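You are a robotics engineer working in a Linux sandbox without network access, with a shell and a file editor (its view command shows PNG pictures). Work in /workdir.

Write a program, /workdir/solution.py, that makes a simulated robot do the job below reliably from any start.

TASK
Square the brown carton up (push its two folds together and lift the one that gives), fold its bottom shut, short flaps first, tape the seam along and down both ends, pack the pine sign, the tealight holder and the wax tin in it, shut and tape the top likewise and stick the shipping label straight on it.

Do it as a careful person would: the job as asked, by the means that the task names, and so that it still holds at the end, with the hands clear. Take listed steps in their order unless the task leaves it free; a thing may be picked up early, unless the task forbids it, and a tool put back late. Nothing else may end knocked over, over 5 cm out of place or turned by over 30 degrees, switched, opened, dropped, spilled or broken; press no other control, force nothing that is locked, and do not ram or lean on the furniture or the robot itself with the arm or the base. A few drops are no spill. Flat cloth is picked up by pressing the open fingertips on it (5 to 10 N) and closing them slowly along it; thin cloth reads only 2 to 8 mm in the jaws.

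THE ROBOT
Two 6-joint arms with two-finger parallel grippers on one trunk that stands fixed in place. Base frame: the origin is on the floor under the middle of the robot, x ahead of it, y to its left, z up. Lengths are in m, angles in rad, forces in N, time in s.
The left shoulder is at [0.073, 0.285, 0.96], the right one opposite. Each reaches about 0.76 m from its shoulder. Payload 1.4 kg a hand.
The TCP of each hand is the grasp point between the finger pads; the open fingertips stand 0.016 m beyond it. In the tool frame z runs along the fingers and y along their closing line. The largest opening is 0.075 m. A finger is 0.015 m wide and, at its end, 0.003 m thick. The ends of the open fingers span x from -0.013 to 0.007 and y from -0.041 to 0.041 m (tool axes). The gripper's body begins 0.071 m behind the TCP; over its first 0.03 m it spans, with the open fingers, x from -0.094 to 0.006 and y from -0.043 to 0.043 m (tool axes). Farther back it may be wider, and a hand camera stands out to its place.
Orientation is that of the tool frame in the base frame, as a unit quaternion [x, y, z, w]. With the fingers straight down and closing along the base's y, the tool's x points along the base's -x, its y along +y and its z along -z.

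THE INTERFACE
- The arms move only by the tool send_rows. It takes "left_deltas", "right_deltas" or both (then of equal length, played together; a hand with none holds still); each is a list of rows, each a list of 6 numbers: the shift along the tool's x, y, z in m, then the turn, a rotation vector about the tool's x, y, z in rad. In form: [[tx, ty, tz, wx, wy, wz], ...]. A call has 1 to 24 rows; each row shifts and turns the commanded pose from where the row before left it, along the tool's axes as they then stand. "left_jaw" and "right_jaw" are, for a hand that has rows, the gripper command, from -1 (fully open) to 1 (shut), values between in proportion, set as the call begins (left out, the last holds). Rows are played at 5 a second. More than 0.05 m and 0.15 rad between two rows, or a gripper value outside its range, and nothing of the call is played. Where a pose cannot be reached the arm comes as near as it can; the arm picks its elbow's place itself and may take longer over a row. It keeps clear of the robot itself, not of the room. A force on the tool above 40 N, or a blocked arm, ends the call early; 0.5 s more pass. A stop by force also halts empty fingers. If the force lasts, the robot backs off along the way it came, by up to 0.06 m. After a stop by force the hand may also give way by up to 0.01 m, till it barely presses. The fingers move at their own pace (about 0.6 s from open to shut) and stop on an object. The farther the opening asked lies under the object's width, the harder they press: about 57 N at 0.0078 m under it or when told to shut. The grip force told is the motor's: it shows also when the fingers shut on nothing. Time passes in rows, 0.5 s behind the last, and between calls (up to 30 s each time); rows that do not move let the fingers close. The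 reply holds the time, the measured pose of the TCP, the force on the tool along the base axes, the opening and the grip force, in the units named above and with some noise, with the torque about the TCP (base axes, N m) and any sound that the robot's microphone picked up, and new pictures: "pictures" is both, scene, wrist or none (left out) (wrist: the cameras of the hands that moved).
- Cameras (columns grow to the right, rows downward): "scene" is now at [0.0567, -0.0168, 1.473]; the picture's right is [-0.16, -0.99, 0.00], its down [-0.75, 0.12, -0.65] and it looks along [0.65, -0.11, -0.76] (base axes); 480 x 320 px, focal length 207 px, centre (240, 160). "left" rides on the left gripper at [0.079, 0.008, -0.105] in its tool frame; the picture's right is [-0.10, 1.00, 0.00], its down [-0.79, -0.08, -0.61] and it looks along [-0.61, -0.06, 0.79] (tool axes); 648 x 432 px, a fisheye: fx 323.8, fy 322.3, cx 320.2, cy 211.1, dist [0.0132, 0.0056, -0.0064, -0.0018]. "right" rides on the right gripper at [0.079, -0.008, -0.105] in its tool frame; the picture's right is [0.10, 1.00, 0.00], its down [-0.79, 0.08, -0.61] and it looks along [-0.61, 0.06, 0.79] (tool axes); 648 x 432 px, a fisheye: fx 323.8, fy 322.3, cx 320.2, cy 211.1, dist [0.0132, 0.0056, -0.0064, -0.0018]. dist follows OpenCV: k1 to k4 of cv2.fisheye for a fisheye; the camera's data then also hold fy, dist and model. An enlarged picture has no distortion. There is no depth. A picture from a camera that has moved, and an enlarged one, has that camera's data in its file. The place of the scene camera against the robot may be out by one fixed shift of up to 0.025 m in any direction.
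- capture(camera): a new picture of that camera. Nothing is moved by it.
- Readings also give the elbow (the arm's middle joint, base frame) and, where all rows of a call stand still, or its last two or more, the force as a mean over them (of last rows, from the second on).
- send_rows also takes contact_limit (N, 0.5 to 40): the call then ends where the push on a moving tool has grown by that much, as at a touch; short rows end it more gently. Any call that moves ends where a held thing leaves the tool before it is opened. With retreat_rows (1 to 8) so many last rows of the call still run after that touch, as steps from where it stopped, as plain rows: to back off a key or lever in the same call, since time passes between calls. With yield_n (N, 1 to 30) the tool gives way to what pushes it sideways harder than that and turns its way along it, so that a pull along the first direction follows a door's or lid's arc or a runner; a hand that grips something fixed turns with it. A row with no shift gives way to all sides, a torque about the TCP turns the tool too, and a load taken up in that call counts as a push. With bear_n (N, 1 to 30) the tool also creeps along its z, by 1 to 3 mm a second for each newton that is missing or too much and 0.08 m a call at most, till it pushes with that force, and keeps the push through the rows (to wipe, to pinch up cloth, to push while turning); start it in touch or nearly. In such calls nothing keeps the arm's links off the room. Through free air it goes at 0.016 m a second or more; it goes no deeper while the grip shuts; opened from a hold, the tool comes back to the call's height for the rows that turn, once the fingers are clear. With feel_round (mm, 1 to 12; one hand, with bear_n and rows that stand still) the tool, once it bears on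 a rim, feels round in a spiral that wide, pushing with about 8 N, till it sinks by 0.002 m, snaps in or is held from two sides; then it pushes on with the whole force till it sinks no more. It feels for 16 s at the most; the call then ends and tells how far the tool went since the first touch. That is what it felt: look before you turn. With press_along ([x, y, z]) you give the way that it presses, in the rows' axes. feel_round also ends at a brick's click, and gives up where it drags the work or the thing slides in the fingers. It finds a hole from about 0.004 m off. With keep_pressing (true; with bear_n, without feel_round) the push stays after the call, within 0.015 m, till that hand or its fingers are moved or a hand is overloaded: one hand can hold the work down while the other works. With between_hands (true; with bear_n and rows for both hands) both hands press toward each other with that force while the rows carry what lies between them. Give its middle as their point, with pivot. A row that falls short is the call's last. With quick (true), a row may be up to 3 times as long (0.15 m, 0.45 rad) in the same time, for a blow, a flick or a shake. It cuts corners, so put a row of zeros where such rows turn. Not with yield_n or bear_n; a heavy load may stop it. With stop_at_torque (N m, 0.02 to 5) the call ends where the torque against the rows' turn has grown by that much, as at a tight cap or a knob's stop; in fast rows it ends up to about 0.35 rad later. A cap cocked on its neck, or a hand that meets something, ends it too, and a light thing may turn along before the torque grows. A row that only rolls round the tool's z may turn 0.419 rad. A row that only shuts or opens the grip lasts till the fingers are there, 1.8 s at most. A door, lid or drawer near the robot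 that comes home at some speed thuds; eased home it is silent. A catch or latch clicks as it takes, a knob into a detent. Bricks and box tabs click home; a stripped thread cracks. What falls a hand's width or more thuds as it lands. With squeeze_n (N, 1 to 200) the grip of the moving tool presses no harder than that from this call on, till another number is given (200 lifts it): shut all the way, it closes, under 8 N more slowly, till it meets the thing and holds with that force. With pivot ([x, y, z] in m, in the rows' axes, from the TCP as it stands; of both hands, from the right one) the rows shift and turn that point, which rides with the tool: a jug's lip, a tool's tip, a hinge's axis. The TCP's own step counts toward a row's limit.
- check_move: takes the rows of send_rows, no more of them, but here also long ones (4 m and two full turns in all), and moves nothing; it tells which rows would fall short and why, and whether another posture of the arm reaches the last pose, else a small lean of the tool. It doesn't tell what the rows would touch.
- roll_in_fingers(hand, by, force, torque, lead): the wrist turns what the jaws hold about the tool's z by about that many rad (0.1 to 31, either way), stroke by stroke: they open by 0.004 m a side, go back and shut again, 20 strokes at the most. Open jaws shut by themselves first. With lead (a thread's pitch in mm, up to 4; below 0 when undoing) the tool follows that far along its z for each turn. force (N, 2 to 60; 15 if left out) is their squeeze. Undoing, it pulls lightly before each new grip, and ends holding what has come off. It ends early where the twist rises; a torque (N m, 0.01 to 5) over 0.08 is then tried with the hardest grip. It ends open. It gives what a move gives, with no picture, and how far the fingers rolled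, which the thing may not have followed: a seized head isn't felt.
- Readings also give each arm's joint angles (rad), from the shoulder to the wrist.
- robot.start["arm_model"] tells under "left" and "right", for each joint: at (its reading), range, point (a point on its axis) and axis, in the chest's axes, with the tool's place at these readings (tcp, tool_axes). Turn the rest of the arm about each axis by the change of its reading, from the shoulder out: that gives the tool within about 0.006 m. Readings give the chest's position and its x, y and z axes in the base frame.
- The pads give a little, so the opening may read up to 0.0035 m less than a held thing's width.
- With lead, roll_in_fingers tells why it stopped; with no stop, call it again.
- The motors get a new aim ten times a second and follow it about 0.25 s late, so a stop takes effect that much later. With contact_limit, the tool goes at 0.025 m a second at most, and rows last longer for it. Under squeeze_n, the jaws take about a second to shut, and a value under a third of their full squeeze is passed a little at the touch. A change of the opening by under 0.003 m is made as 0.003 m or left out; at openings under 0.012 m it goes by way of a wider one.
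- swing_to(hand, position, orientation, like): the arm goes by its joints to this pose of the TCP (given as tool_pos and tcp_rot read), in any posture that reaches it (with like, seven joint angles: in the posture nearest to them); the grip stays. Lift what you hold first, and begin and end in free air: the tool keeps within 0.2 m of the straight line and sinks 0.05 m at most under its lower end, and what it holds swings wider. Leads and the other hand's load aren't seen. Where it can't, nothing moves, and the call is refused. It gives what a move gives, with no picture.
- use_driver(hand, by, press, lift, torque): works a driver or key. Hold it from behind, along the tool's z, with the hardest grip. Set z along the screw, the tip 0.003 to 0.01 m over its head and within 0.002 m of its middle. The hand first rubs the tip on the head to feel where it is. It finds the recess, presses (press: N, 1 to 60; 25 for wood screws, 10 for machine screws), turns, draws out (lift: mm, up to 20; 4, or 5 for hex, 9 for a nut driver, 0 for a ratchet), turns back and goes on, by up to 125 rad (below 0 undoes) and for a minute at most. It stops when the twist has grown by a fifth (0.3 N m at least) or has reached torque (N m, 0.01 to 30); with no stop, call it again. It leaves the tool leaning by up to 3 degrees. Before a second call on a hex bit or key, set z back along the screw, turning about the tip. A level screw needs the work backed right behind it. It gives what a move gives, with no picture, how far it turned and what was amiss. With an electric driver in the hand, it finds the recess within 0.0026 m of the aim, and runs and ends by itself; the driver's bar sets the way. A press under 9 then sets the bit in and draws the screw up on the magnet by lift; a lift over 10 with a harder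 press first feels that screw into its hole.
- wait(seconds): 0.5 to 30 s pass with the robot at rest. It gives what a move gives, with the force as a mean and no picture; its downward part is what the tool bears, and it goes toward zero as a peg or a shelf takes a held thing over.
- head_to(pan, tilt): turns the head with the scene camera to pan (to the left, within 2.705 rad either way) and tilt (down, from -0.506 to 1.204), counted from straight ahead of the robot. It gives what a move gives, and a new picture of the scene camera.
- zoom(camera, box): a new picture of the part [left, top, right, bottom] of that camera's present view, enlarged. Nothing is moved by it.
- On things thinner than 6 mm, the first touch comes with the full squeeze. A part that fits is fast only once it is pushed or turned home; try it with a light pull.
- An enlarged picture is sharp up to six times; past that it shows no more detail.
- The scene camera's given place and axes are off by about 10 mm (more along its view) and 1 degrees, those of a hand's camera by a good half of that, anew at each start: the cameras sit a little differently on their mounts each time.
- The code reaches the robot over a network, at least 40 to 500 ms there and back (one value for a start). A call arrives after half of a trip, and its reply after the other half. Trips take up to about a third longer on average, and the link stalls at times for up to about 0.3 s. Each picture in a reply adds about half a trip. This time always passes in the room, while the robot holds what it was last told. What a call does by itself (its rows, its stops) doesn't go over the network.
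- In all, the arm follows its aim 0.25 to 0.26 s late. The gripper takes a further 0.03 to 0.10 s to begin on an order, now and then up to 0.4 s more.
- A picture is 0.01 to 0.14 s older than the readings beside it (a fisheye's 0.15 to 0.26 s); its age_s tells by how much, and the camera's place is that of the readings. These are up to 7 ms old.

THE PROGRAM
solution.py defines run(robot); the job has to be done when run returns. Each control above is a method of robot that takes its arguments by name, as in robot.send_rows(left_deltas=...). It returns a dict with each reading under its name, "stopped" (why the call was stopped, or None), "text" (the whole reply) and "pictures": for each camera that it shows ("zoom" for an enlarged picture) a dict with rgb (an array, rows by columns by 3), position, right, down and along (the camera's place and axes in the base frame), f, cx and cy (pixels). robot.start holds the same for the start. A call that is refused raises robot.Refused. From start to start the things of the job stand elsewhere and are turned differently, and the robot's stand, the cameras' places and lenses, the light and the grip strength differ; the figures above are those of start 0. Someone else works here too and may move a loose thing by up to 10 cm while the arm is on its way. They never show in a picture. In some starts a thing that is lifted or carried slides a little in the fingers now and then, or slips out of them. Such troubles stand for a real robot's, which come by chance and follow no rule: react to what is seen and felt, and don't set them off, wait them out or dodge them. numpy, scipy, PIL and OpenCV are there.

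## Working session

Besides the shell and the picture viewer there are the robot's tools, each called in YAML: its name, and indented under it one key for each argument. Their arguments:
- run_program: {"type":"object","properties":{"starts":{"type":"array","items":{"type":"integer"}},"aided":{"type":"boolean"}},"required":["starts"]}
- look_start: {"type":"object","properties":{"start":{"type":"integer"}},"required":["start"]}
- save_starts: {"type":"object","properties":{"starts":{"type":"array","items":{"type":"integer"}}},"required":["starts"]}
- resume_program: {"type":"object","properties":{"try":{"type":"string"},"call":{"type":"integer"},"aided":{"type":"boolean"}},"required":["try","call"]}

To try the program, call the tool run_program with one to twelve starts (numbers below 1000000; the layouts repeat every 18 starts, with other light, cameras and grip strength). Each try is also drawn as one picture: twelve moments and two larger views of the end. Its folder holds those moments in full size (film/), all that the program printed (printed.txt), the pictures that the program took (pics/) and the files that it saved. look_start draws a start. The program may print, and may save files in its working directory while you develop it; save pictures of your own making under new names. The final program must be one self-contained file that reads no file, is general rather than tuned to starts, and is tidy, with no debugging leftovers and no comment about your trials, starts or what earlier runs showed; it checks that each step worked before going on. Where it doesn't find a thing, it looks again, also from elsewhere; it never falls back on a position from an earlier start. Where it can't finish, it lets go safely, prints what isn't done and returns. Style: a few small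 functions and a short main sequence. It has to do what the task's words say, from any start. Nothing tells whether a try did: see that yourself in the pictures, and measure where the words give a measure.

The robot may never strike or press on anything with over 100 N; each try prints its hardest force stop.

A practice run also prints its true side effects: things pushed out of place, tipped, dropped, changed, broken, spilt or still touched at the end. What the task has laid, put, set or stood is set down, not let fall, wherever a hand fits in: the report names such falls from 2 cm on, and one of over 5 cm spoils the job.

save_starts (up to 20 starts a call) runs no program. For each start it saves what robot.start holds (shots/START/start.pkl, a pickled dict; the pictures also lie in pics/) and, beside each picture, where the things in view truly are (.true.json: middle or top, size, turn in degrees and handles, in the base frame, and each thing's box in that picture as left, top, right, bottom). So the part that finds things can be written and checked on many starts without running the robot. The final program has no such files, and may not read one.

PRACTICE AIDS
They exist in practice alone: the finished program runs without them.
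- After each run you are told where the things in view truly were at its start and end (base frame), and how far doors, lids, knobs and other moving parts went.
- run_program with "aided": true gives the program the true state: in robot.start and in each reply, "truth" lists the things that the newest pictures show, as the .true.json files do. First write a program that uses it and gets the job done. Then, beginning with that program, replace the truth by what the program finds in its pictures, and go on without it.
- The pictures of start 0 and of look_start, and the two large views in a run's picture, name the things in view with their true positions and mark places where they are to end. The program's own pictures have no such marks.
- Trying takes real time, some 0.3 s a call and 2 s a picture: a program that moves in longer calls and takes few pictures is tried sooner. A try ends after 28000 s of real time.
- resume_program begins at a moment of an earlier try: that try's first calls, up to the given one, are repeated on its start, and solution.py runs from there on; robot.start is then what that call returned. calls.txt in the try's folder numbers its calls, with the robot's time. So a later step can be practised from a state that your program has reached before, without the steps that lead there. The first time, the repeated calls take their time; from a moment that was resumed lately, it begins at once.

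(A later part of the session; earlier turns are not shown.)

run_program:
  starts: [1,2,5,7,10,14,15,8]
  aided: true

```text
start 1: the program ran to its end; ended at 499 s after 291 calls; force stops 0; side effects: order carton back bottom is still touched; order carton front bottom is still touched; picture: runs/162_start1/film.png
truly, at the start (base frame, m): pine sign middle [0.591, -0.479, 0.764], turned -143.0 degrees; brown carton inside top [0.385, 0.045, 0.818], turned -90.0 degrees; tealight holder middle [0.481, -0.409, 0.775], turned -149.0 degrees; wax tin middle [0.562, -0.354, 0.769], turned -145.0 degrees; shipping label middle [0.505, 0.407, 0.83], turned -90.0 degrees; brown carton left bottom flap middle [0.345, 0.075, 0.748], turned to 0.0 degrees (shut 90.0, open 0.0); brown carton front bottom flap middle [0.341, 0.045, 0.742], turned to 0.0 degrees (shut 90.0, open 0.0); brown carton left wall middle [0.43, 0.075, 0.748], turned to 2.0 degrees (shut 90.0, open 0.0); red tape gun middle [0.434, 0.267, 0.784], turned 0.0 degrees; brown carton left top flap middle [0.515, 0.075, 0.748], turned to 0.0 degrees (shut 90.0, open 0.0); brown carton back bottom flap middle [0.341, -0.105, 0.751], turned to 0.0 degrees (shut 90.0, open 0.0); brown carton front top flap middle [0.519, 0.045, 0.742], turned to 0.0 degrees (shut 90.0, open 0.0); brown carton back wall middle [0.43, -0.105, 0.751], turned to 178.0 degrees (shut 90.0, open 0.0); brown carton right bottom flap middle [0.345, -0.135, 0.744], turned to -0.0 degrees (shut 90.0, open 0.0); black work board middle [0.44, 0.335, 0.747], turned -90.0 degrees; brown carton right wall middle [0.43, -0.135, 0.744], turned to 2.0 degrees (shut 90.0, open 0.0)
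truly, at the end (base frame, m): brown carton middle [0.32, 0.061, 0.874], turned -113.0 degrees; pine sign middle [0.591, -0.479, 0.764], turned -143.0 degrees; brown carton inside top [0.382, 0.03, 0.929], turned -113.0 degrees; tealight holder middle [0.481, -0.409, 0.775], turned -149.0 degrees; wax tin middle [0.562, -0.354, 0.769], turned -145.0 degrees; shipping label middle [0.505, 0.407, 0.83], turned -90.0 degrees; brown carton back bottom flap middle [0.421, 0.009, 0.968], turned to 46.6 degrees (shut 90.0, open 0.0); brown carton front bottom flap middle [0.315, 0.055, 0.962], turned to 15.1 degrees (shut 90.0, open 0.0); brown carton right bottom flap middle [0.356, -0.033, 0.922], turned to 94.6 degrees (shut 90.0, open 0.0); brown carton back wall middle [0.459, 0.0, 0.896], turned to 90.2 degrees (shut 90.0, open 0.0); brown carton left bottom flap middle [0.409, 0.092, 0.935], turned to 93.4 degrees (shut 90.0, open 0.0); brown carton right wall middle [0.348, -0.067, 0.876], turned to 89.9 degrees (shut 90.0, open 0.0); brown carton left wall middle [0.432, 0.128, 0.894], turned to 89.9 degrees (shut 90.0, open 0.0); brown carton back top flap middle [0.473, 0.002, 0.808], turned to 0.8 degrees (shut 90.0, open 0.0); brown carton front top flap middle [0.333, 0.064, 0.786], turned to -3.1 degrees (shut 90.0, open 0.0); brown carton left top flap middle [0.446, 0.13, 0.811], turned to -0.0 degrees (shut 90.0, open 0.0)
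truly, parts that move: brown carton left bottom flap turns from 90 (shut) to 0 (open) degrees: 0 at the start, -43.8 to 172 on the way, 93.4 at the end; brown carton front bottom flap turns from 90 (shut) to 0 (open) degrees: 0 at the start, -0.2 to 32.6 on the way, 15.1 at the end; brown carton left wall turns from 90 (shut) to 0 (open) degrees: 2 at the start, 2 to 135 on the way, 89.9 at the end; brown carton left top flap turns from 90 (shut) to 0 (open) degrees: 0 at the start, 0 to 0 on the way, -0 at the end; brown carton back bottom flap turns from 90 (shut) to 0 (open) degrees: 0 at the start, -11.9 to 46.6 on the way, 46.6 at the end; brown carton front top flap turns from 90 (shut) to 0 (open) degrees: 0 at the start, -7.6 to 7.9 on the way, -3.1 at the end; brown carton back wall turns from 90 (shut) to 0 (open) degrees: 178 at the start, 45 to 178 on the way, 90.2 at the end; brown carton right bottom flap turns from 90 (shut) to 0 (open) degrees: -0 at the start, -43.6 to 172 on the way, 94.6 at the end
#246 T seal>shut_long_flaps>tow>carton>find_carton: the carton is not found
#289 T seal>shut_long_flaps>tow>carton>find_carton: the carton is not found
FAILED step 6 #290

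start 2: the program ran to its end; ended at 851 s after 454 calls; force stops 0; side effects: none; picture: runs/162_start2/film.png
truly, at the start (base frame, m): brown carton middle [0.426, -0.121, 0.742], turned -82.0 degrees; pine sign middle [0.388, -0.499, 0.764], turned 94.0 degrees; brown carton inside top [0.382, -0.127, 0.818], turned -82.0 degrees; tealight holder middle [0.507, -0.446, 0.775], turned 88.0 degrees; wax tin middle [0.51, -0.544, 0.769], turned 92.0 degrees; shipping label middle [0.559, 0.344, 0.83], turned -91.0 degrees; brown carton left bottom flap middle [0.338, -0.103, 0.748], turned to 0.0 degrees (shut 90.0, open 0.0); brown carton front bottom flap middle [0.338, -0.133, 0.742], turned to 0.0 degrees (shut 90.0, open 0.0); brown carton left wall middle [0.422, -0.091, 0.748], turned to 2.0 degrees (shut 90.0, open 0.0); brown carton left top flap middle [0.506, -0.079, 0.748], turned to 0.0 degrees (shut 90.0, open 0.0); red work board middle [0.458, -0.497, 0.747], turned 92.0 degrees; red tape gun middle [0.485, 0.205, 0.784], turned -1.0 degrees; brown carton right bottom flap middle [0.367, -0.311, 0.744], turned to -0.0 degrees (shut 90.0, open 0.0); brown carton back bottom flap middle [0.359, -0.282, 0.751], turned to 0.0 degrees (shut 90.0, open 0.0); brown carton back wall middle [0.447, -0.269, 0.751], turned to 178.0 degrees (shut 90.0, open 0.0); black work board middle [0.493, 0.273, 0.747], turned -91.0 degrees
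truly, at the end (base frame, m): brown carton middle [0.468, -0.091, 0.792], turned -94.0 degrees; pine sign middle [0.433, -0.094, 0.757], turned -95.0 degrees; tealight holder middle [0.372, -0.081, 0.765], turned -94.0 degrees; wax tin middle [0.435, -0.091, 0.78], turned 132.0 degrees; shipping label middle [0.559, 0.344, 0.83], turned -91.0 degrees; brown carton front top flap middle [0.467, -0.091, 0.881], turned to 1.0 degrees (shut 90.0, open 0.0); brown carton right top flap middle [0.385, -0.158, 0.836], turned to 95.1 degrees (shut 90.0, open 0.0); brown carton right wall middle [0.385, -0.196, 0.792], turned to 87.4 degrees (shut 90.0, open 0.0); brown carton left top flap middle [0.397, -0.021, 0.839], turned to 89.9 degrees (shut 90.0, open 0.0); brown carton front bottom flap middle [0.43, -0.089, 0.742], turned to 90.0 degrees (shut 90.0, open 0.0); brown carton back top flap middle [0.314, -0.088, 0.881], turned to 0.3 degrees (shut 90.0, open 0.0); brown carton left wall middle [0.398, 0.017, 0.792], turned to 87.4 degrees (shut 90.0, open 0.0); brown carton left bottom flap middle [0.397, -0.021, 0.745], turned to 89.7 degrees (shut 90.0, open 0.0); brown carton back wall middle [0.314, -0.088, 0.792], turned to 92.6 degrees (shut 90.0, open 0.0); brown carton back bottom flap middle [0.352, -0.091, 0.742], turned to 90.0 degrees (shut 90.0, open 0.0); carton leaflet middle [0.746, -0.146, 0.873], turned -89.0 degrees
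truly, parts that move: brown carton left bottom flap turns from 90 (shut) to 0 (open) degrees: 0 at the start, -44.6 to 169.5 on the way, 89.7 at the end; brown carton front bottom flap turns from 90 (shut) to 0 (open) degrees: 0 at the start, 0 to 90.4 on the way, 90 at the end; brown carton left wall turns from 90 (shut) to 0 (open) degrees: 2 at the start, 2 to 135 on the way, 87.4 at the end; brown carton left top flap turns from 90 (shut) to 0 (open) degrees: 0 at the start, -68.5 to 166.5 on the way, 89.9 at the end; brown carton right bottom flap turns from 90 (shut) to 0 (open) degrees: -0 at the start, -43 to 172 on the way, 89.7 at the end; brown carton back bottom flap turns from 90 (shut) to 0 (open) degrees: 0 at the start, -7.3 to 90.5 on the way, 90 at the end; brown carton back wall turns from 90 (shut) to 0 (open) degrees: 178 at the start, 45 to 178 on the way, 92.6 at the end; brown carton back top flap turns from 90 (shut) to 0 (open) degrees: 0 at the start, -0.6 to 4.6 on the way, 0.3 at the end
#431 T seal>shut_long_flaps>tow: the far flap is not between the fingers
#452 T seal>shut_long_flaps>tow: the far flap is not between the fingers
FAILED step 13 #453

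start 5: the program ran to its end; ended at 1032 s after 491 calls; force stops 1, the hardest at 40 N; side effects: none; picture: runs/162_start5/film.png
truly, at the start (base frame, m): pine sign middle [0.377, -0.387, 0.764], turned 84.0 degrees; brown carton inside top [0.402, 0.066, 0.818], turned -104.0 degrees; tealight holder middle [0.503, -0.353, 0.775], turned 78.0 degrees; wax tin middle [0.489, -0.45, 0.769], turned 82.0 degrees; shipping label middle [0.57, 0.445, 0.83], turned -85.0 degrees; brown carton front bottom flap middle [0.359, 0.077, 0.742], turned to 0.0 degrees (shut 90.0, open 0.0); brown carton left bottom flap middle [0.369, 0.105, 0.748], turned to 0.0 degrees (shut 90.0, open 0.0); brown carton back bottom flap middle [0.323, -0.069, 0.751], turned to 0.0 degrees (shut 90.0, open 0.0); brown carton left wall middle [0.452, 0.085, 0.748], turned to 2.0 degrees (shut 90.0, open 0.0); brown carton back wall middle [0.41, -0.09, 0.751], turned to 178.0 degrees (shut 90.0, open 0.0); brown carton back top flap middle [0.496, -0.111, 0.751], turned to 0.0 degrees (shut 90.0, open 0.0); brown carton left top flap middle [0.535, 0.065, 0.748], turned to 0.0 degrees (shut 90.0, open 0.0); brown carton front top flap middle [0.531, 0.035, 0.742], turned to 0.0 degrees (shut 90.0, open 0.0); red work board middle [0.446, -0.396, 0.747], turned 82.0 degrees; red tape gun middle [0.51, 0.3, 0.784], turned 5.0 degrees
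truly, at the end (base frame, m): brown carton middle [0.471, -0.064, 0.792], turned -89.0 degrees; pine sign middle [0.377, -0.387, 0.764], turned 84.0 degrees; tealight holder middle [0.503, -0.353, 0.775], turned 78.0 degrees; wax tin middle [0.489, -0.45, 0.769], turned 82.0 degrees; red work board middle [0.446, -0.396, 0.747], turned 82.0 degrees; brown carton right top flap middle [0.397, -0.193, 0.873], turned to -26.5 degrees (shut 90.0, open 0.0); brown carton right wall middle [0.396, -0.176, 0.792], turned to 87.4 degrees (shut 90.0, open 0.0); red tape gun middle [0.422, 0.408, 0.784], turned -79.0 degrees; brown carton right bottom flap middle [0.394, -0.138, 0.748], turned to 93.4 degrees (shut 90.0, open 0.0); brown carton back wall middle [0.317, -0.074, 0.792], turned to 92.6 degrees (shut 90.0, open 0.0); brown carton back top flap middle [0.318, -0.074, 0.881], turned to 1.1 degrees (shut 90.0, open 0.0); brown carton back bottom flap middle [0.355, -0.073, 0.742], turned to 90.1 degrees (shut 90.0, open 0.0); black work board middle [0.511, 0.368, 0.747], turned -85.0 degrees; brown carton front bottom flap middle [0.432, -0.065, 0.742], turned to 90.2 degrees (shut 90.0, open 0.0); brown carton front top flap middle [0.471, -0.064, 0.881], turned to -1.3 degrees (shut 90.0, open 0.0); label feeder middle [0.596, 0.447, 0.792], turned -85.0 degrees
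truly, parts that move: brown carton front bottom flap turns from 90 (shut) to 0 (open) degrees: 0 at the start, 0 to 90.4 on the way, 90.2 at the end; brown carton left bottom flap turns from 90 (shut) to 0 (open) degrees: 0 at the start, -44.5 to 172 on the way, 90.5 at the end; brown carton back bottom flap turns from 90 (shut) to 0 (open) degrees: 0 at the start, -8.9 to 90.5 on the way, 90.1 at the end; brown carton left wall turns from 90 (shut) to 0 (open) degrees: 2 at the start, 2 to 135 on the way, 87.4 at the end; brown carton back wall turns from 90 (shut) to 0 (open) degrees: 178 at the start, 45 to 178 on the way, 92.6 at the end; brown carton back top flap turns from 90 (shut) to 0 (open) degrees: 0 at the start, 0 to 1.3 on the way, 1.1 at the end; brown carton left top flap turns from 90 (shut) to 0 (open) degrees: 0 at the start, -69.6 to 2.5 on the way, -26.5 at the end; brown carton front top flap turns from 90 (shut) to 0 (open) degrees: 0 at the start, -1.9 to 4.5 on the way, -1.3 at the end
#144 T square_up>push_folds>push>play: the arm was stopped: stopped in row 3 (left hand): the force on the tool passed its limit at 40 N (the reading
#252 T ease_bottom>ease_short_flaps: a short flap is not between the fingers
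#466 T pack>pick_good>approach: it does not stay in its place
#489 T pack>pick_good>approach: it does not stay in its place
FAILED step 9 #490

start 7: the program ran to its end; ended at 662 s after 379 calls; force stops 3, the hardest at 40 N; side effects: order sign is still touched; picture: runs/162_start7/film.png
truly, at the start (base frame, m): pine sign middle [0.495, -0.566, 0.764], turned 175.0 degrees; brown carton inside top [0.409, -0.025, 0.818], turned -86.0 degrees; tealight holder middle [0.461, -0.44, 0.775], turned 169.0 degrees; wax tin middle [0.558, -0.453, 0.769], turned 173.0 degrees; shipping label middle [0.563, 0.333, 0.83], turned -93.0 degrees; brown carton left bottom flap middle [0.367, 0.003, 0.748], turned to 0.0 degrees (shut 90.0, open 0.0); brown carton front bottom flap middle [0.365, -0.028, 0.742], turned to 0.0 degrees (shut 90.0, open 0.0); brown carton left wall middle [0.452, 0.008, 0.748], turned to 2.0 degrees (shut 90.0, open 0.0); red tape gun middle [0.484, 0.197, 0.784], turned -3.0 degrees; brown carton back bottom flap middle [0.375, -0.177, 0.751], turned to 0.0 degrees (shut 90.0, open 0.0); brown carton left top flap middle [0.537, 0.014, 0.748], turned to 0.0 degrees (shut 90.0, open 0.0); brown carton front top flap middle [0.543, -0.016, 0.742], turned to 0.0 degrees (shut 90.0, open 0.0); brown carton right bottom flap middle [0.381, -0.207, 0.744], turned to -0.0 degrees (shut 90.0, open 0.0); brown carton back wall middle [0.464, -0.171, 0.751], turned to 178.0 degrees (shut 90.0, open 0.0); black work board middle [0.494, 0.264, 0.747], turned -93.0 degrees; red work board middle [0.504, -0.496, 0.747], turned 173.0 degrees
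truly, at the end (base frame, m): brown carton middle [0.486, -0.073, 0.792], turned -91.0 degrees; pine sign middle [0.594, -0.36, 0.897], turned -151.0 degrees; tealight holder middle [0.461, -0.441, 0.775], turned 169.0 degrees; wax tin middle [0.558, -0.453, 0.769], turned 173.0 degrees; shipping label middle [0.563, 0.333, 0.83], turned -93.0 degrees; red work board middle [0.504, -0.497, 0.747], turned 173.0 degrees; brown carton right top flap middle [0.407, -0.198, 0.874], turned to -25.7 degrees (shut 90.0, open 0.0); brown carton right wall middle [0.406, -0.182, 0.792], turned to 87.5 degrees (shut 90.0, open 0.0); carton leaflet middle [0.751, -0.165, 0.873], turned -89.0 degrees; brown carton front top flap middle [0.487, -0.073, 0.881], turned to -1.3 degrees (shut 90.0, open 0.0); brown carton right bottom flap middle [0.406, -0.143, 0.746], turned to 89.8 degrees (shut 90.0, open 0.0); brown carton front bottom flap middle [0.448, -0.072, 0.742], turned to 90.1 degrees (shut 90.0, open 0.0); red tape gun middle [0.388, 0.361, 0.784], turned -82.0 degrees; brown carton back top flap middle [0.333, -0.076, 0.881], turned to 1.1 degrees (shut 90.0, open 0.0); brown carton back bottom flap middle [0.37, -0.077, 0.742], turned to 90.1 degrees (shut 90.0, open 0.0); brown carton back wall middle [0.332, -0.076, 0.792], turned to 92.5 degrees (shut 90.0, open 0.0)
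truly, parts that move: brown carton left bottom flap turns from 90 (shut) to 0 (open) degrees: 0 at the start, -43.9 to 162.4 on the way, 89.8 at the end; brown carton front bottom flap turns from 90 (shut) to 0 (open) degrees: 0 at the start, 0 to 90.4 on the way, 90.1 at the end; brown carton left wall turns from 90 (shut) to 0 (open) degrees: 2 at the start, 2 to 135 on the way, 87.5 at the end; brown carton back bottom flap turns from 90 (shut) to 0 (open) degrees: 0 at the start, -7 to 90.4 on the way, 90.1 at the end; brown carton left top flap turns from 90 (shut) to 0 (open) degrees: 0 at the start, -68.9 to 0.9 on the way, -25.6 at the end; brown carton front top flap turns from 90 (shut) to 0 (open) degrees: 0 at the start, -2 to 3.8 on the way, -1.3 at the end; brown carton right bottom flap turns from 90 (shut) to 0 (open) degrees: -0 at the start, -43.4 to 170.8 on the way, 89.8 at the end; brown carton back wall turns from 90 (shut) to 0 (open) degrees: 178 at the start, 45 to 178 on the way, 92.5 at the end
#323 T turn_to>lay_down: the carton has slipped from between the hands
#372 T pack>stow_good>approach>travel>play: the arm was stopped: stopped in row 11 (right hand): the force on the tool passed its limit at 40 N (the readi
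#377 T let_go>play: the arm was stopped: stopped in row 3 (right hand): the force on the tool passed its limit at 40 N (the readin
FAILED step 9 #378

start 10: the program ran to its end; ended at 1158 s after 615 calls; force stops 1, the hardest at 40 N; side effects: none; picture: runs/162_start10/film.png
truly, at the start (base frame, m): pine sign middle [0.325, -0.369, 0.764], turned 123.0 degrees; brown carton inside top [0.357, 0.189, 0.818], turned -96.0 degrees; tealight holder middle [0.402, -0.265, 0.775], turned 117.0 degrees; wax tin middle [0.452, -0.349, 0.769], turned 121.0 degrees; shipping label middle [0.493, 0.548, 0.83], turned -93.0 degrees; brown carton left bottom flap middle [0.32, 0.223, 0.748], turned to 0.0 degrees (shut 90.0, open 0.0); brown carton left wall middle [0.405, 0.214, 0.748], turned to 2.0 degrees (shut 90.0, open 0.0); brown carton front bottom flap middle [0.313, 0.194, 0.742], turned to 0.0 degrees (shut 90.0, open 0.0); brown carton left top flap middle [0.489, 0.205, 0.748], turned to 0.0 degrees (shut 90.0, open 0.0); red tape gun middle [0.414, 0.412, 0.784], turned -3.0 degrees; brown carton front top flap middle [0.49, 0.175, 0.742], turned to 0.0 degrees (shut 90.0, open 0.0); brown carton back bottom flap middle [0.297, 0.045, 0.751], turned to 0.0 degrees (shut 90.0, open 0.0); brown carton back wall middle [0.386, 0.035, 0.751], turned to 178.0 degrees (shut 90.0, open 0.0); brown carton back top flap middle [0.474, 0.026, 0.751], turned to 0.0 degrees (shut 90.0, open 0.0); black work board middle [0.424, 0.48, 0.747], turned -93.0 degrees; carton leaflet middle [0.643, 0.098, 0.873], turned -90.0 degrees
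truly, at the end (base frame, m): brown carton middle [0.456, 0.018, 0.792], turned -100.0 degrees; shipping label middle [0.353, 0.021, 0.845], turned 170.0 degrees; red tape gun middle [0.423, 0.416, 0.784], turned -3.0 degrees; black work board middle [0.425, 0.48, 0.747], turned -93.0 degrees; red work board middle [0.385, -0.334, 0.747], turned 121.0 degrees
truly, parts that move: brown carton left bottom flap turns from 90 (shut) to 0 (open) degrees: 0 at the start, -43.9 to 172 on the way, 89.7 at the end; brown carton left wall turns from 90 (shut) to 0 (open) degrees: 2 at the start, 2 to 135 on the way, 88.9 at the end; brown carton front bottom flap turns from 90 (shut) to 0 (open) degrees: 0 at the start, 0 to 90.4 on the way, 90 at the end; brown carton left top flap turns from 90 (shut) to 0 (open) degrees: 0 at the start, -69.2 to 148.6 on the way, 90.8 at the end; brown carton front top flap turns from 90 (shut) to 0 (open) degrees: 0 at the start, -3.8 to 90.6 on the way, 90.4 at the end; brown carton back bottom flap turns from 90 (shut) to 0 (open) degrees: 0 at the start, -5.9 to 90.5 on the way, 90 at the end; brown carton back wall turns from 90 (shut) to 0 (open) degrees: 178 at the start, 45 to 178 on the way, 91.1 at the end; brown carton back top flap turns from 90 (shut) to 0 (open) degrees: 0 at the start, -1.3 to 90.6 on the way, 90.2 at the end
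#133 T square_up>push_folds>push>play: the arm was stopped: stopped in row 7 (left hand): the force on the tool passed its limit at 40 N (the reading
DONE to step 15 #614

start 14: the program ran to its end; ended at 751 s after 390 calls; force stops 0; side effects: order holder is still touched; picture: runs/162_start14/film.png
truly, at the start (base frame, m): pine sign middle [0.267, -0.421, 0.764], turned 57.0 degrees; brown carton inside top [0.285, -0.005, 0.818], turned -90.0 degrees; tealight holder middle [0.394, -0.45, 0.775], turned 51.0 degrees; wax tin middle [0.337, -0.53, 0.769], turned 55.0 degrees; shipping label middle [0.405, 0.357, 0.83], turned -90.0 degrees; brown carton left bottom flap middle [0.245, 0.025, 0.748], turned to 0.0 degrees (shut 90.0, open 0.0); brown carton left wall middle [0.33, 0.025, 0.748], turned to 2.0 degrees (shut 90.0, open 0.0); brown carton front bottom flap middle [0.241, -0.005, 0.742], turned to 0.0 degrees (shut 90.0, open 0.0); brown carton left top flap middle [0.415, 0.025, 0.748], turned to 0.0 degrees (shut 90.0, open 0.0); brown carton front top flap middle [0.419, -0.005, 0.742], turned to 0.0 degrees (shut 90.0, open 0.0); brown carton right bottom flap middle [0.245, -0.185, 0.744], turned to -0.0 degrees (shut 90.0, open 0.0); brown carton back bottom flap middle [0.241, -0.155, 0.751], turned to 0.0 degrees (shut 90.0, open 0.0); red tape gun middle [0.333, 0.217, 0.784], turned 0.0 degrees; brown carton back wall middle [0.33, -0.155, 0.751], turned to 178.0 degrees (shut 90.0, open 0.0); red work board middle [0.324, -0.462, 0.747], turned 55.0 degrees; brown carton back top flap middle [0.419, -0.155, 0.751], turned to 0.0 degrees (shut 90.0, open 0.0)
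truly, at the end (base frame, m): brown carton middle [0.433, -0.075, 0.792], turned -89.0 degrees; pine sign middle [0.316, -0.45, 0.764], turned 57.0 degrees; tealight holder middle [0.396, -0.451, 0.775], turned 51.0 degrees; wax tin middle [0.337, -0.53, 0.769], turned 55.0 degrees; shipping label middle [0.405, 0.357, 0.83], turned -90.0 degrees; red work board middle [0.324, -0.462, 0.747], turned 55.0 degrees; brown carton right top flap middle [0.358, -0.201, 0.874], turned to -25.9 degrees (shut 90.0, open 0.0); brown carton right wall middle [0.358, -0.184, 0.792], turned to 89.6 degrees (shut 90.0, open 0.0); red tape gun middle [0.288, 0.324, 0.784], turned -86.0 degrees; brown carton right bottom flap middle [0.357, -0.146, 0.748], turned to 94.1 degrees (shut 90.0, open 0.0); label feeder middle [0.431, 0.357, 0.792], turned -90.0 degrees; black work board middle [0.34, 0.285, 0.747], turned -90.0 degrees; brown carton back wall middle [0.279, -0.079, 0.793], turned to 90.4 degrees (shut 90.0, open 0.0); brown carton back bottom flap middle [0.317, -0.078, 0.742], turned to 89.9 degrees (shut 90.0, open 0.0); brown carton back top flap middle [0.28, -0.079, 0.881], turned to 1.0 degrees (shut 90.0, open 0.0); brown carton front bottom flap middle [0.395, -0.076, 0.742], turned to 90.4 degrees (shut 90.0, open 0.0)
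truly, parts that move: brown carton left bottom flap turns from 90 (shut) to 0 (open) degrees: 0 at the start, -44.1 to 172 on the way, 91.2 at the end; brown carton left wall turns from 90 (shut) to 0 (open) degrees: 2 at the start, 2 to 135 on the way, 89.6 at the end; brown carton front bottom flap turns from 90 (shut) to 0 (open) degrees: 0 at the start, -0.6 to 91 on the way, 90.4 at the end; brown carton left top flap turns from 90 (shut) to 0 (open) degrees: 0 at the start, -69.7 to 0.1 on the way, -26.3 at the end; brown carton front top flap turns from 90 (shut) to 0 (open) degrees: 0 at the start, -3.4 to 7 on the way, -1.7 at the end; brown carton right bottom flap turns from 90 (shut) to 0 (open) degrees: -0 at the start, -43.7 to 172 on the way, 94.1 at the end; brown carton back bottom flap turns from 90 (shut) to 0 (open) degrees: 0 at the start, -9.8 to 90.7 on the way, 89.9 at the end; brown carton back wall turns from 90 (shut) to 0 (open) degrees: 178 at the start, 45 to 178 on the way, 90.4 at the end
#320 T turn_to>lay_down: the carton has slipped from between the hands
#370 T pack>pick_good>approach><lambda>>good: the pine sign is not found
#388 T pack>pick_good: the fingers have come down on the pine sign
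FAILED step 9 #389

start 15: the program ran to its end; ended at 1391 s after 600 calls; force stops 1, the hardest at 43 N; side effects: none; picture: runs/162_start15/film.png
truly, at the start (base frame, m): pine sign middle [0.346, -0.431, 0.764], turned 2.0 degrees; brown carton inside top [0.26, -0.012, 0.818], turned -92.0 degrees; tealight holder middle [0.395, -0.552, 0.775], turned -4.0 degrees; wax tin middle [0.297, -0.551, 0.769], turned 0.0 degrees; shipping label middle [0.419, 0.342, 0.83], turned -89.0 degrees; brown carton left wall middle [0.306, 0.016, 0.748], turned to 2.0 degrees (shut 90.0, open 0.0); brown carton left bottom flap middle [0.221, 0.019, 0.748], turned to 0.0 degrees (shut 90.0, open 0.0); brown carton front bottom flap middle [0.216, -0.01, 0.742], turned to 0.0 degrees (shut 90.0, open 0.0); brown carton left top flap middle [0.391, 0.013, 0.748], turned to 0.0 degrees (shut 90.0, open 0.0); brown carton front top flap middle [0.394, -0.017, 0.742], turned to 0.0 degrees (shut 90.0, open 0.0); brown carton back wall middle [0.299, -0.164, 0.751], turned to 178.0 degrees (shut 90.0, open 0.0); brown carton back bottom flap middle [0.211, -0.16, 0.751], turned to 0.0 degrees (shut 90.0, open 0.0); brown carton right wall middle [0.298, -0.194, 0.744], turned to 2.0 degrees (shut 90.0, open 0.0); brown carton back top flap middle [0.388, -0.167, 0.751], turned to 0.0 degrees (shut 90.0, open 0.0); brown carton right bottom flap middle [0.213, -0.191, 0.744], turned to -0.0 degrees (shut 90.0, open 0.0); red tape gun middle [0.351, 0.2, 0.784], turned 1.0 degrees
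truly, at the end (base frame, m): brown carton middle [0.409, -0.062, 0.792], turned -122.0 degrees; shipping label middle [0.315, -0.016, 0.845], turned 149.0 degrees; red work board middle [0.345, -0.502, 0.747], turned 0.0 degrees; label feeder middle [0.451, 0.342, 0.792], turned -89.0 degrees; black work board middle [0.362, 0.268, 0.747], turned -89.0 degrees; red tape gun middle [0.359, 0.2, 0.784], turned 3.0 degrees; brown carton right wall middle [0.286, -0.114, 0.792], turned to 89.1 degrees (shut 90.0, open 0.0)
truly, parts that move: brown carton left wall turns from 90 (shut) to 0 (open) degrees: 2 at the start, 2 to 135 on the way, 89.1 at the end; brown carton left bottom flap turns from 90 (shut) to 0 (open) degrees: 0 at the start, -44.7 to 172 on the way, 89.7 at the end; brown carton front bottom flap turns from 90 (shut) to 0 (open) degrees: 0 at the start, -0.4 to 91 on the way, 90 at the end; brown carton left top flap turns from 90 (shut) to 0 (open) degrees: 0 at the start, -69.6 to 172 on the way, 95.7 at the end; brown carton front top flap turns from 90 (shut) to 0 (open) degrees: 0 at the start, -3.1 to 90.6 on the way, 90.6 at the end; brown carton back wall turns from 90 (shut) to 0 (open) degrees: 178 at the start, 45 to 178 on the way, 90.9 at the end; brown carton back bottom flap turns from 90 (shut) to 0 (open) degrees: 0 at the start, -8.5 to 90.8 on the way, 90 at the end; brown carton right wall turns from 90 (shut) to 0 (open) degrees: 2 at the start, 2 to 135 on the way, 89.1 at the end
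#136 T square_up>push_folds>push>play: the arm was stopped: stopped in row 7 (left hand): the force on the tool passed its limit at 43 N (the reading
DONE to step 15 #599

start 8: the program ran to its end; ended at 1457 s after 611 calls; force stops 0; side effects: none; picture: runs/162_start8/film.png
truly, at the start (base frame, m): pine sign middle [0.448, -0.312, 0.764], turned 32.0 degrees; brown carton inside top [0.312, 0.089, 0.818], turned -88.0 degrees; tealight holder middle [0.552, -0.391, 0.775], turned 26.0 degrees; wax tin middle [0.467, -0.44, 0.769], turned 30.0 degrees; shipping label middle [0.481, 0.473, 0.83], turned -90.0 degrees; brown carton left bottom flap middle [0.271, 0.118, 0.748], turned to 0.0 degrees (shut 90.0, open 0.0); brown carton left wall middle [0.356, 0.121, 0.748], turned to 2.0 degrees (shut 90.0, open 0.0); brown carton front bottom flap middle [0.268, 0.087, 0.742], turned to 0.0 degrees (shut 90.0, open 0.0); brown carton right bottom flap middle [0.279, -0.092, 0.744], turned to -0.0 degrees (shut 90.0, open 0.0); brown carton left top flap middle [0.441, 0.124, 0.748], turned to 0.0 degrees (shut 90.0, open 0.0); brown carton back wall middle [0.363, -0.059, 0.751], turned to 178.0 degrees (shut 90.0, open 0.0); brown carton back bottom flap middle [0.274, -0.062, 0.751], turned to 0.0 degrees (shut 90.0, open 0.0); brown carton front top flap middle [0.446, 0.094, 0.742], turned to 0.0 degrees (shut 90.0, open 0.0); brown carton back top flap middle [0.451, -0.056, 0.751], turned to 0.0 degrees (shut 90.0, open 0.0); red tape gun middle [0.409, 0.334, 0.784], turned 0.0 degrees; red work board middle [0.483, -0.373, 0.747], turned 30.0 degrees
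truly, at the end (base frame, m): brown carton middle [0.459, 0.012, 0.792], turned -100.0 degrees; shipping label middle [0.355, 0.02, 0.845], turned 169.0 degrees; black work board middle [0.416, 0.401, 0.747], turned -90.0 degrees; red tape gun middle [0.409, 0.335, 0.784], turned 0.0 degrees; red work board middle [0.483, -0.374, 0.747], turned 30.0 degrees; brown carton left wall middle [0.402, 0.129, 0.792], turned to 88.3 degrees (shut 90.0, open 0.0)
truly, parts that move: brown carton left bottom flap turns from 90 (shut) to 0 (open) degrees: 0 at the start, -44.6 to 172 on the way, 89.7 at the end; brown carton left wall turns from 90 (shut) to 0 (open) degrees: 2 at the start, 2 to 135 on the way, 88.3 at the end; brown carton front bottom flap turns from 90 (shut) to 0 (open) degrees: 0 at the start, 0 to 90.8 on the way, 90.1 at the end; brown carton right bottom flap turns from 90 (shut) to 0 (open) degrees: -0 at the start, -44 to 172 on the way, 89.7 at the end; brown carton left top flap turns from 90 (shut) to 0 (open) degrees: 0 at the start, -69.7 to 172 on the way, 95.1 at the end; brown carton back wall turns from 90 (shut) to 0 (open) degrees: 178 at the start, 45 to 178 on the way, 91.7 at the end; brown carton back bottom flap turns from 90 (shut) to 0 (open) degrees: 0 at the start, -9 to 90.6 on the way, 90 at the end; brown carton front top flap turns from 90 (shut) to 0 (open) degrees: 0 at the start, -2.1 to 90.6 on the way, 90.5 at the end
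DONE to step 15 #610
```

```bash
cd /workdir && wc src/*.py dev/*.py && cat src/y_flow.py && cat dev/b.sh dev/m1.py dev/m3.py dev/l.sh
```

```text
   101    294   2373 src/a_geometry.py
   335   2216  16783 src/b_arms.py
   115    689   4865 src/c_things.py
   218   1533  12490 src/d_eyes.py
   157    967   7410 src/d_find.py
    80    585   4662 src/d_gauge.py
   182   1206  11190 src/d_head.py
   162   1182   8940 src/e_square.py
   197   1378  10686 src/f_turn.py
   157   1087   8882 src/g_flaps.py
   166    931   7810 src/h_tape.py
    78    475   4095 src/i_pack.py
    98    530   4569 src/j_label.py
    68    274   2712 src/y_flow.py
   193    924  13390 dev/aid.py
    24     94   2004 dev/cal1.py
    39    142   2549 dev/cal2.py
    25    119   1954 dev/cal3.py
    32    111   2020 dev/cal4.py
    28     82   1858 dev/col.py
    16     37    928 dev/e1.py
    39    110   2251 dev/e10.py
    31     80   1756 dev/e11.py
    26     66   1650 dev/e12.py
     4      7    137 dev/e13.py
    26     73   1692 dev/e14.py
    19     52    953 dev/e15.py
    25     66   1245 dev/e16.py
    11     19    695 dev/e17.py
    18     47    925 dev/e18.py
    13     36   1165 dev/e19.py
    26     69   1492 dev/e2.py
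    18     67   1347 dev/e20.py
     5     11    150 dev/e21.py
    39    154   2380 dev/e22.py
    21     73   1159 dev/e23.py
    16     47    922 dev/e24.py
     5      9    188 dev/e25.py
    25     93   2017 dev/e26.py
    19     75   1503 dev/e27.py
    10     25    662 dev/e28.py
    14     36    917 dev/e29.py
    32     80   1727 dev/e3.py
    26     71   2005 dev/e30.py
    21     58   1377 dev/e31.py
    16     23    868 dev/e4.py
    36    107   2321 dev/e5.py
    39     94   1893 dev/e6.py
    36    108   2136 dev/e7.py
    17     39   1196 dev/e8.py
    20     61   1228 dev/e9.py
    12     36    731 dev/f1.py
    10     41    559 dev/f2.py
    13     32    747 dev/f3.py
    17     57   1055 dev/f4.py
    21     75   1135 dev/fitj.py
    44     98   1895 dev/kin.py
     4     20    293 dev/l1.py
     9     44    652 dev/lay.py
    25     62   1365 dev/lib0.py
   119    419   7665 dev/lib1.py
    54    159   3353 dev/lib2.py
   191    641  12676 dev/lib3.py
    30    127   2673 dev/lo.py
     3      6     76 dev/m1.py
     6     23    662 dev/m2.py
     4     10    147 dev/m3.py
    22     75   1654 dev/m4.py
    11     28    507 dev/mont.py
     6     45    625 dev/o.py
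    21     80   1292 dev/off.py
    11     51    705 dev/oo.py
    16     52   1142 dev/ortho.py
    23     80   1310 dev/p1.py
     6     24    458 dev/p2.py
    12     51   1089 dev/r1.py
    31     90   1673 dev/s1.py
    11     33    487 dev/s2.py
    33    109   1660 dev/s3.py
    16     64   1623 dev/st.py
     7     27    456 dev/sub.py
   207   1404  12060 dev/t1.py
    26    101   1651 dev/t2.py
    15     45   1200 dev/t3.py
    14     60   1077 dev/tp.py
    25    102   1503 dev/v1.py
    20     76   1355 dev/v2.py
     8     25    572 dev/v3.py
    16     75    960 dev/v4.py
    64    243   3977 dev/vis.py
    30    107   1815 dev/vt.py
    10     44    804 dev/wp.py
  4347  21653 249466 total


# ---------------------------------------------------------------- the job


def look_round(arms, eyes):
    arms.park()
    eyes.survey()
    eyes.gauge_arms()
    eyes.take_stock()
    eyes.site = choose_site(arms, eyes.box)
    eyes.gun_places = dict(home=eyes.lying_gun, stand=gun_stand(arms))
    for name in GOODS:
        eyes.good(name)


STEPS = [('finding the things', look_round),
         ('laying the tape gun aside', move_gun, 'stand'),
         ('squaring the carton up', square_up),
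         ('standing it bottom up', turn_to, BOTTOM_UP),
         ('easing the short bottom flaps', ease_bottom),
         ('folding the short bottom flaps', fold_short_flaps),
         ('shutting and taping the bottom', seal),
         ('turning the carton upright', turn_to, UPRIGHT),
         ('opening it wide', open_up),
         *((f'packing the {name}', pack, name) for name in GOODS),
         ('folding the short top flaps', fold_short_flaps),
         ('shutting and taping the top', seal),
         ('putting the tape gun back', move_gun, 'home'),
         ('sticking the label on', stick_label)]
TRIES = 4


def let_go(arms, eyes):
    """Ease off, put back what is carried and take both hands out of the way."""
    for hand, arm in arms.arm.items():
        arm.bias = ZERO
        if arm.origin is None or arms.gap(hand) < 0.01:
            arm.take()
    arms.things['carton'] = eyes.box.block()._replace(half=eyes.box.block().half + 0.02)
    pinching = {hand: 0.03 for hand, arm in arms.arm.items() if arm.origin is None and arm.opening < 0.0005 < arms.gap(hand)}
    with contextlib.suppress(Trouble):
        arms.move(rest=3, opening=pinching, **{hand: Pose(arms.where(hand, TIP), arms.reading(hand)[1]) for hand in SIDE})
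    for hand, arm in arms.arm.items():
        for _ in range(4):
            with contextlib.suppress(Trouble):
                arms.withdraw(hand)
            if arms.things['carton'].gap(arms.where(hand)) > 0.02:
                break
        if arm.origin is not None:
            arms.move(step=0.015, **{hand: arms.aim(hand).moved(0.06 * UP)})
            arms.set_down(hand, arm.origin, 0.075)
    arms.park()


def attempt(arms, eyes, title, step, *what):
    """Do a step; after trouble, let go, look at everything anew and try it again. Tells whether it is done."""
    for count in range(TRIES):
        try:
            if count:
                let_go(arms, eyes)
                eyes.take_stock()
            step(arms, eyes, *what)
            eyes.or_else = []
            return True
        except (Trouble, arms.robot.Refused) as trouble:
            print(f'Trouble {title}: {trouble}')  # DEV troubled(arms, eyes, title, trouble)
    return False
cd /workdir; cat src/[a-c]*.py $(ls src/d_*.py 2>/dev/null) src/[e-y]*.py dev/aid.py dev/$1.py | sed 's/  # DEV /; /' > solution.py; python3 -m py_compile solution.py
TRACE=set(); SHOW='zoom'; TRIES=2
def main(arms,eyes):
    steps(arms,eyes)
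TRIES=2; TRACE={'stow_good'}; SHOW='zoom'; FORCES=True; SPLIT=0; LOCAL=True
def main(arms,eyes):
    restore('155')
    steps(arms,eyes,STEP[0]+1)
# l.sh run start from-pattern [n]
f=/workdir/runs/$1_start$2/log.txt; echo "== $2"; sed -n "/$3/,\$p" $f | grep -v "^level\|gun err\|tips\| span \|^Trouble" | sed 's/np.float64//g; s/the commanded pose.*//' | cut -c1-170 | awk '{k=$0; sub(/^ *[0-9]+ #[0-9]+ /,"",k); if(k!=p) print; p=k}' | head -${4:-40}
```

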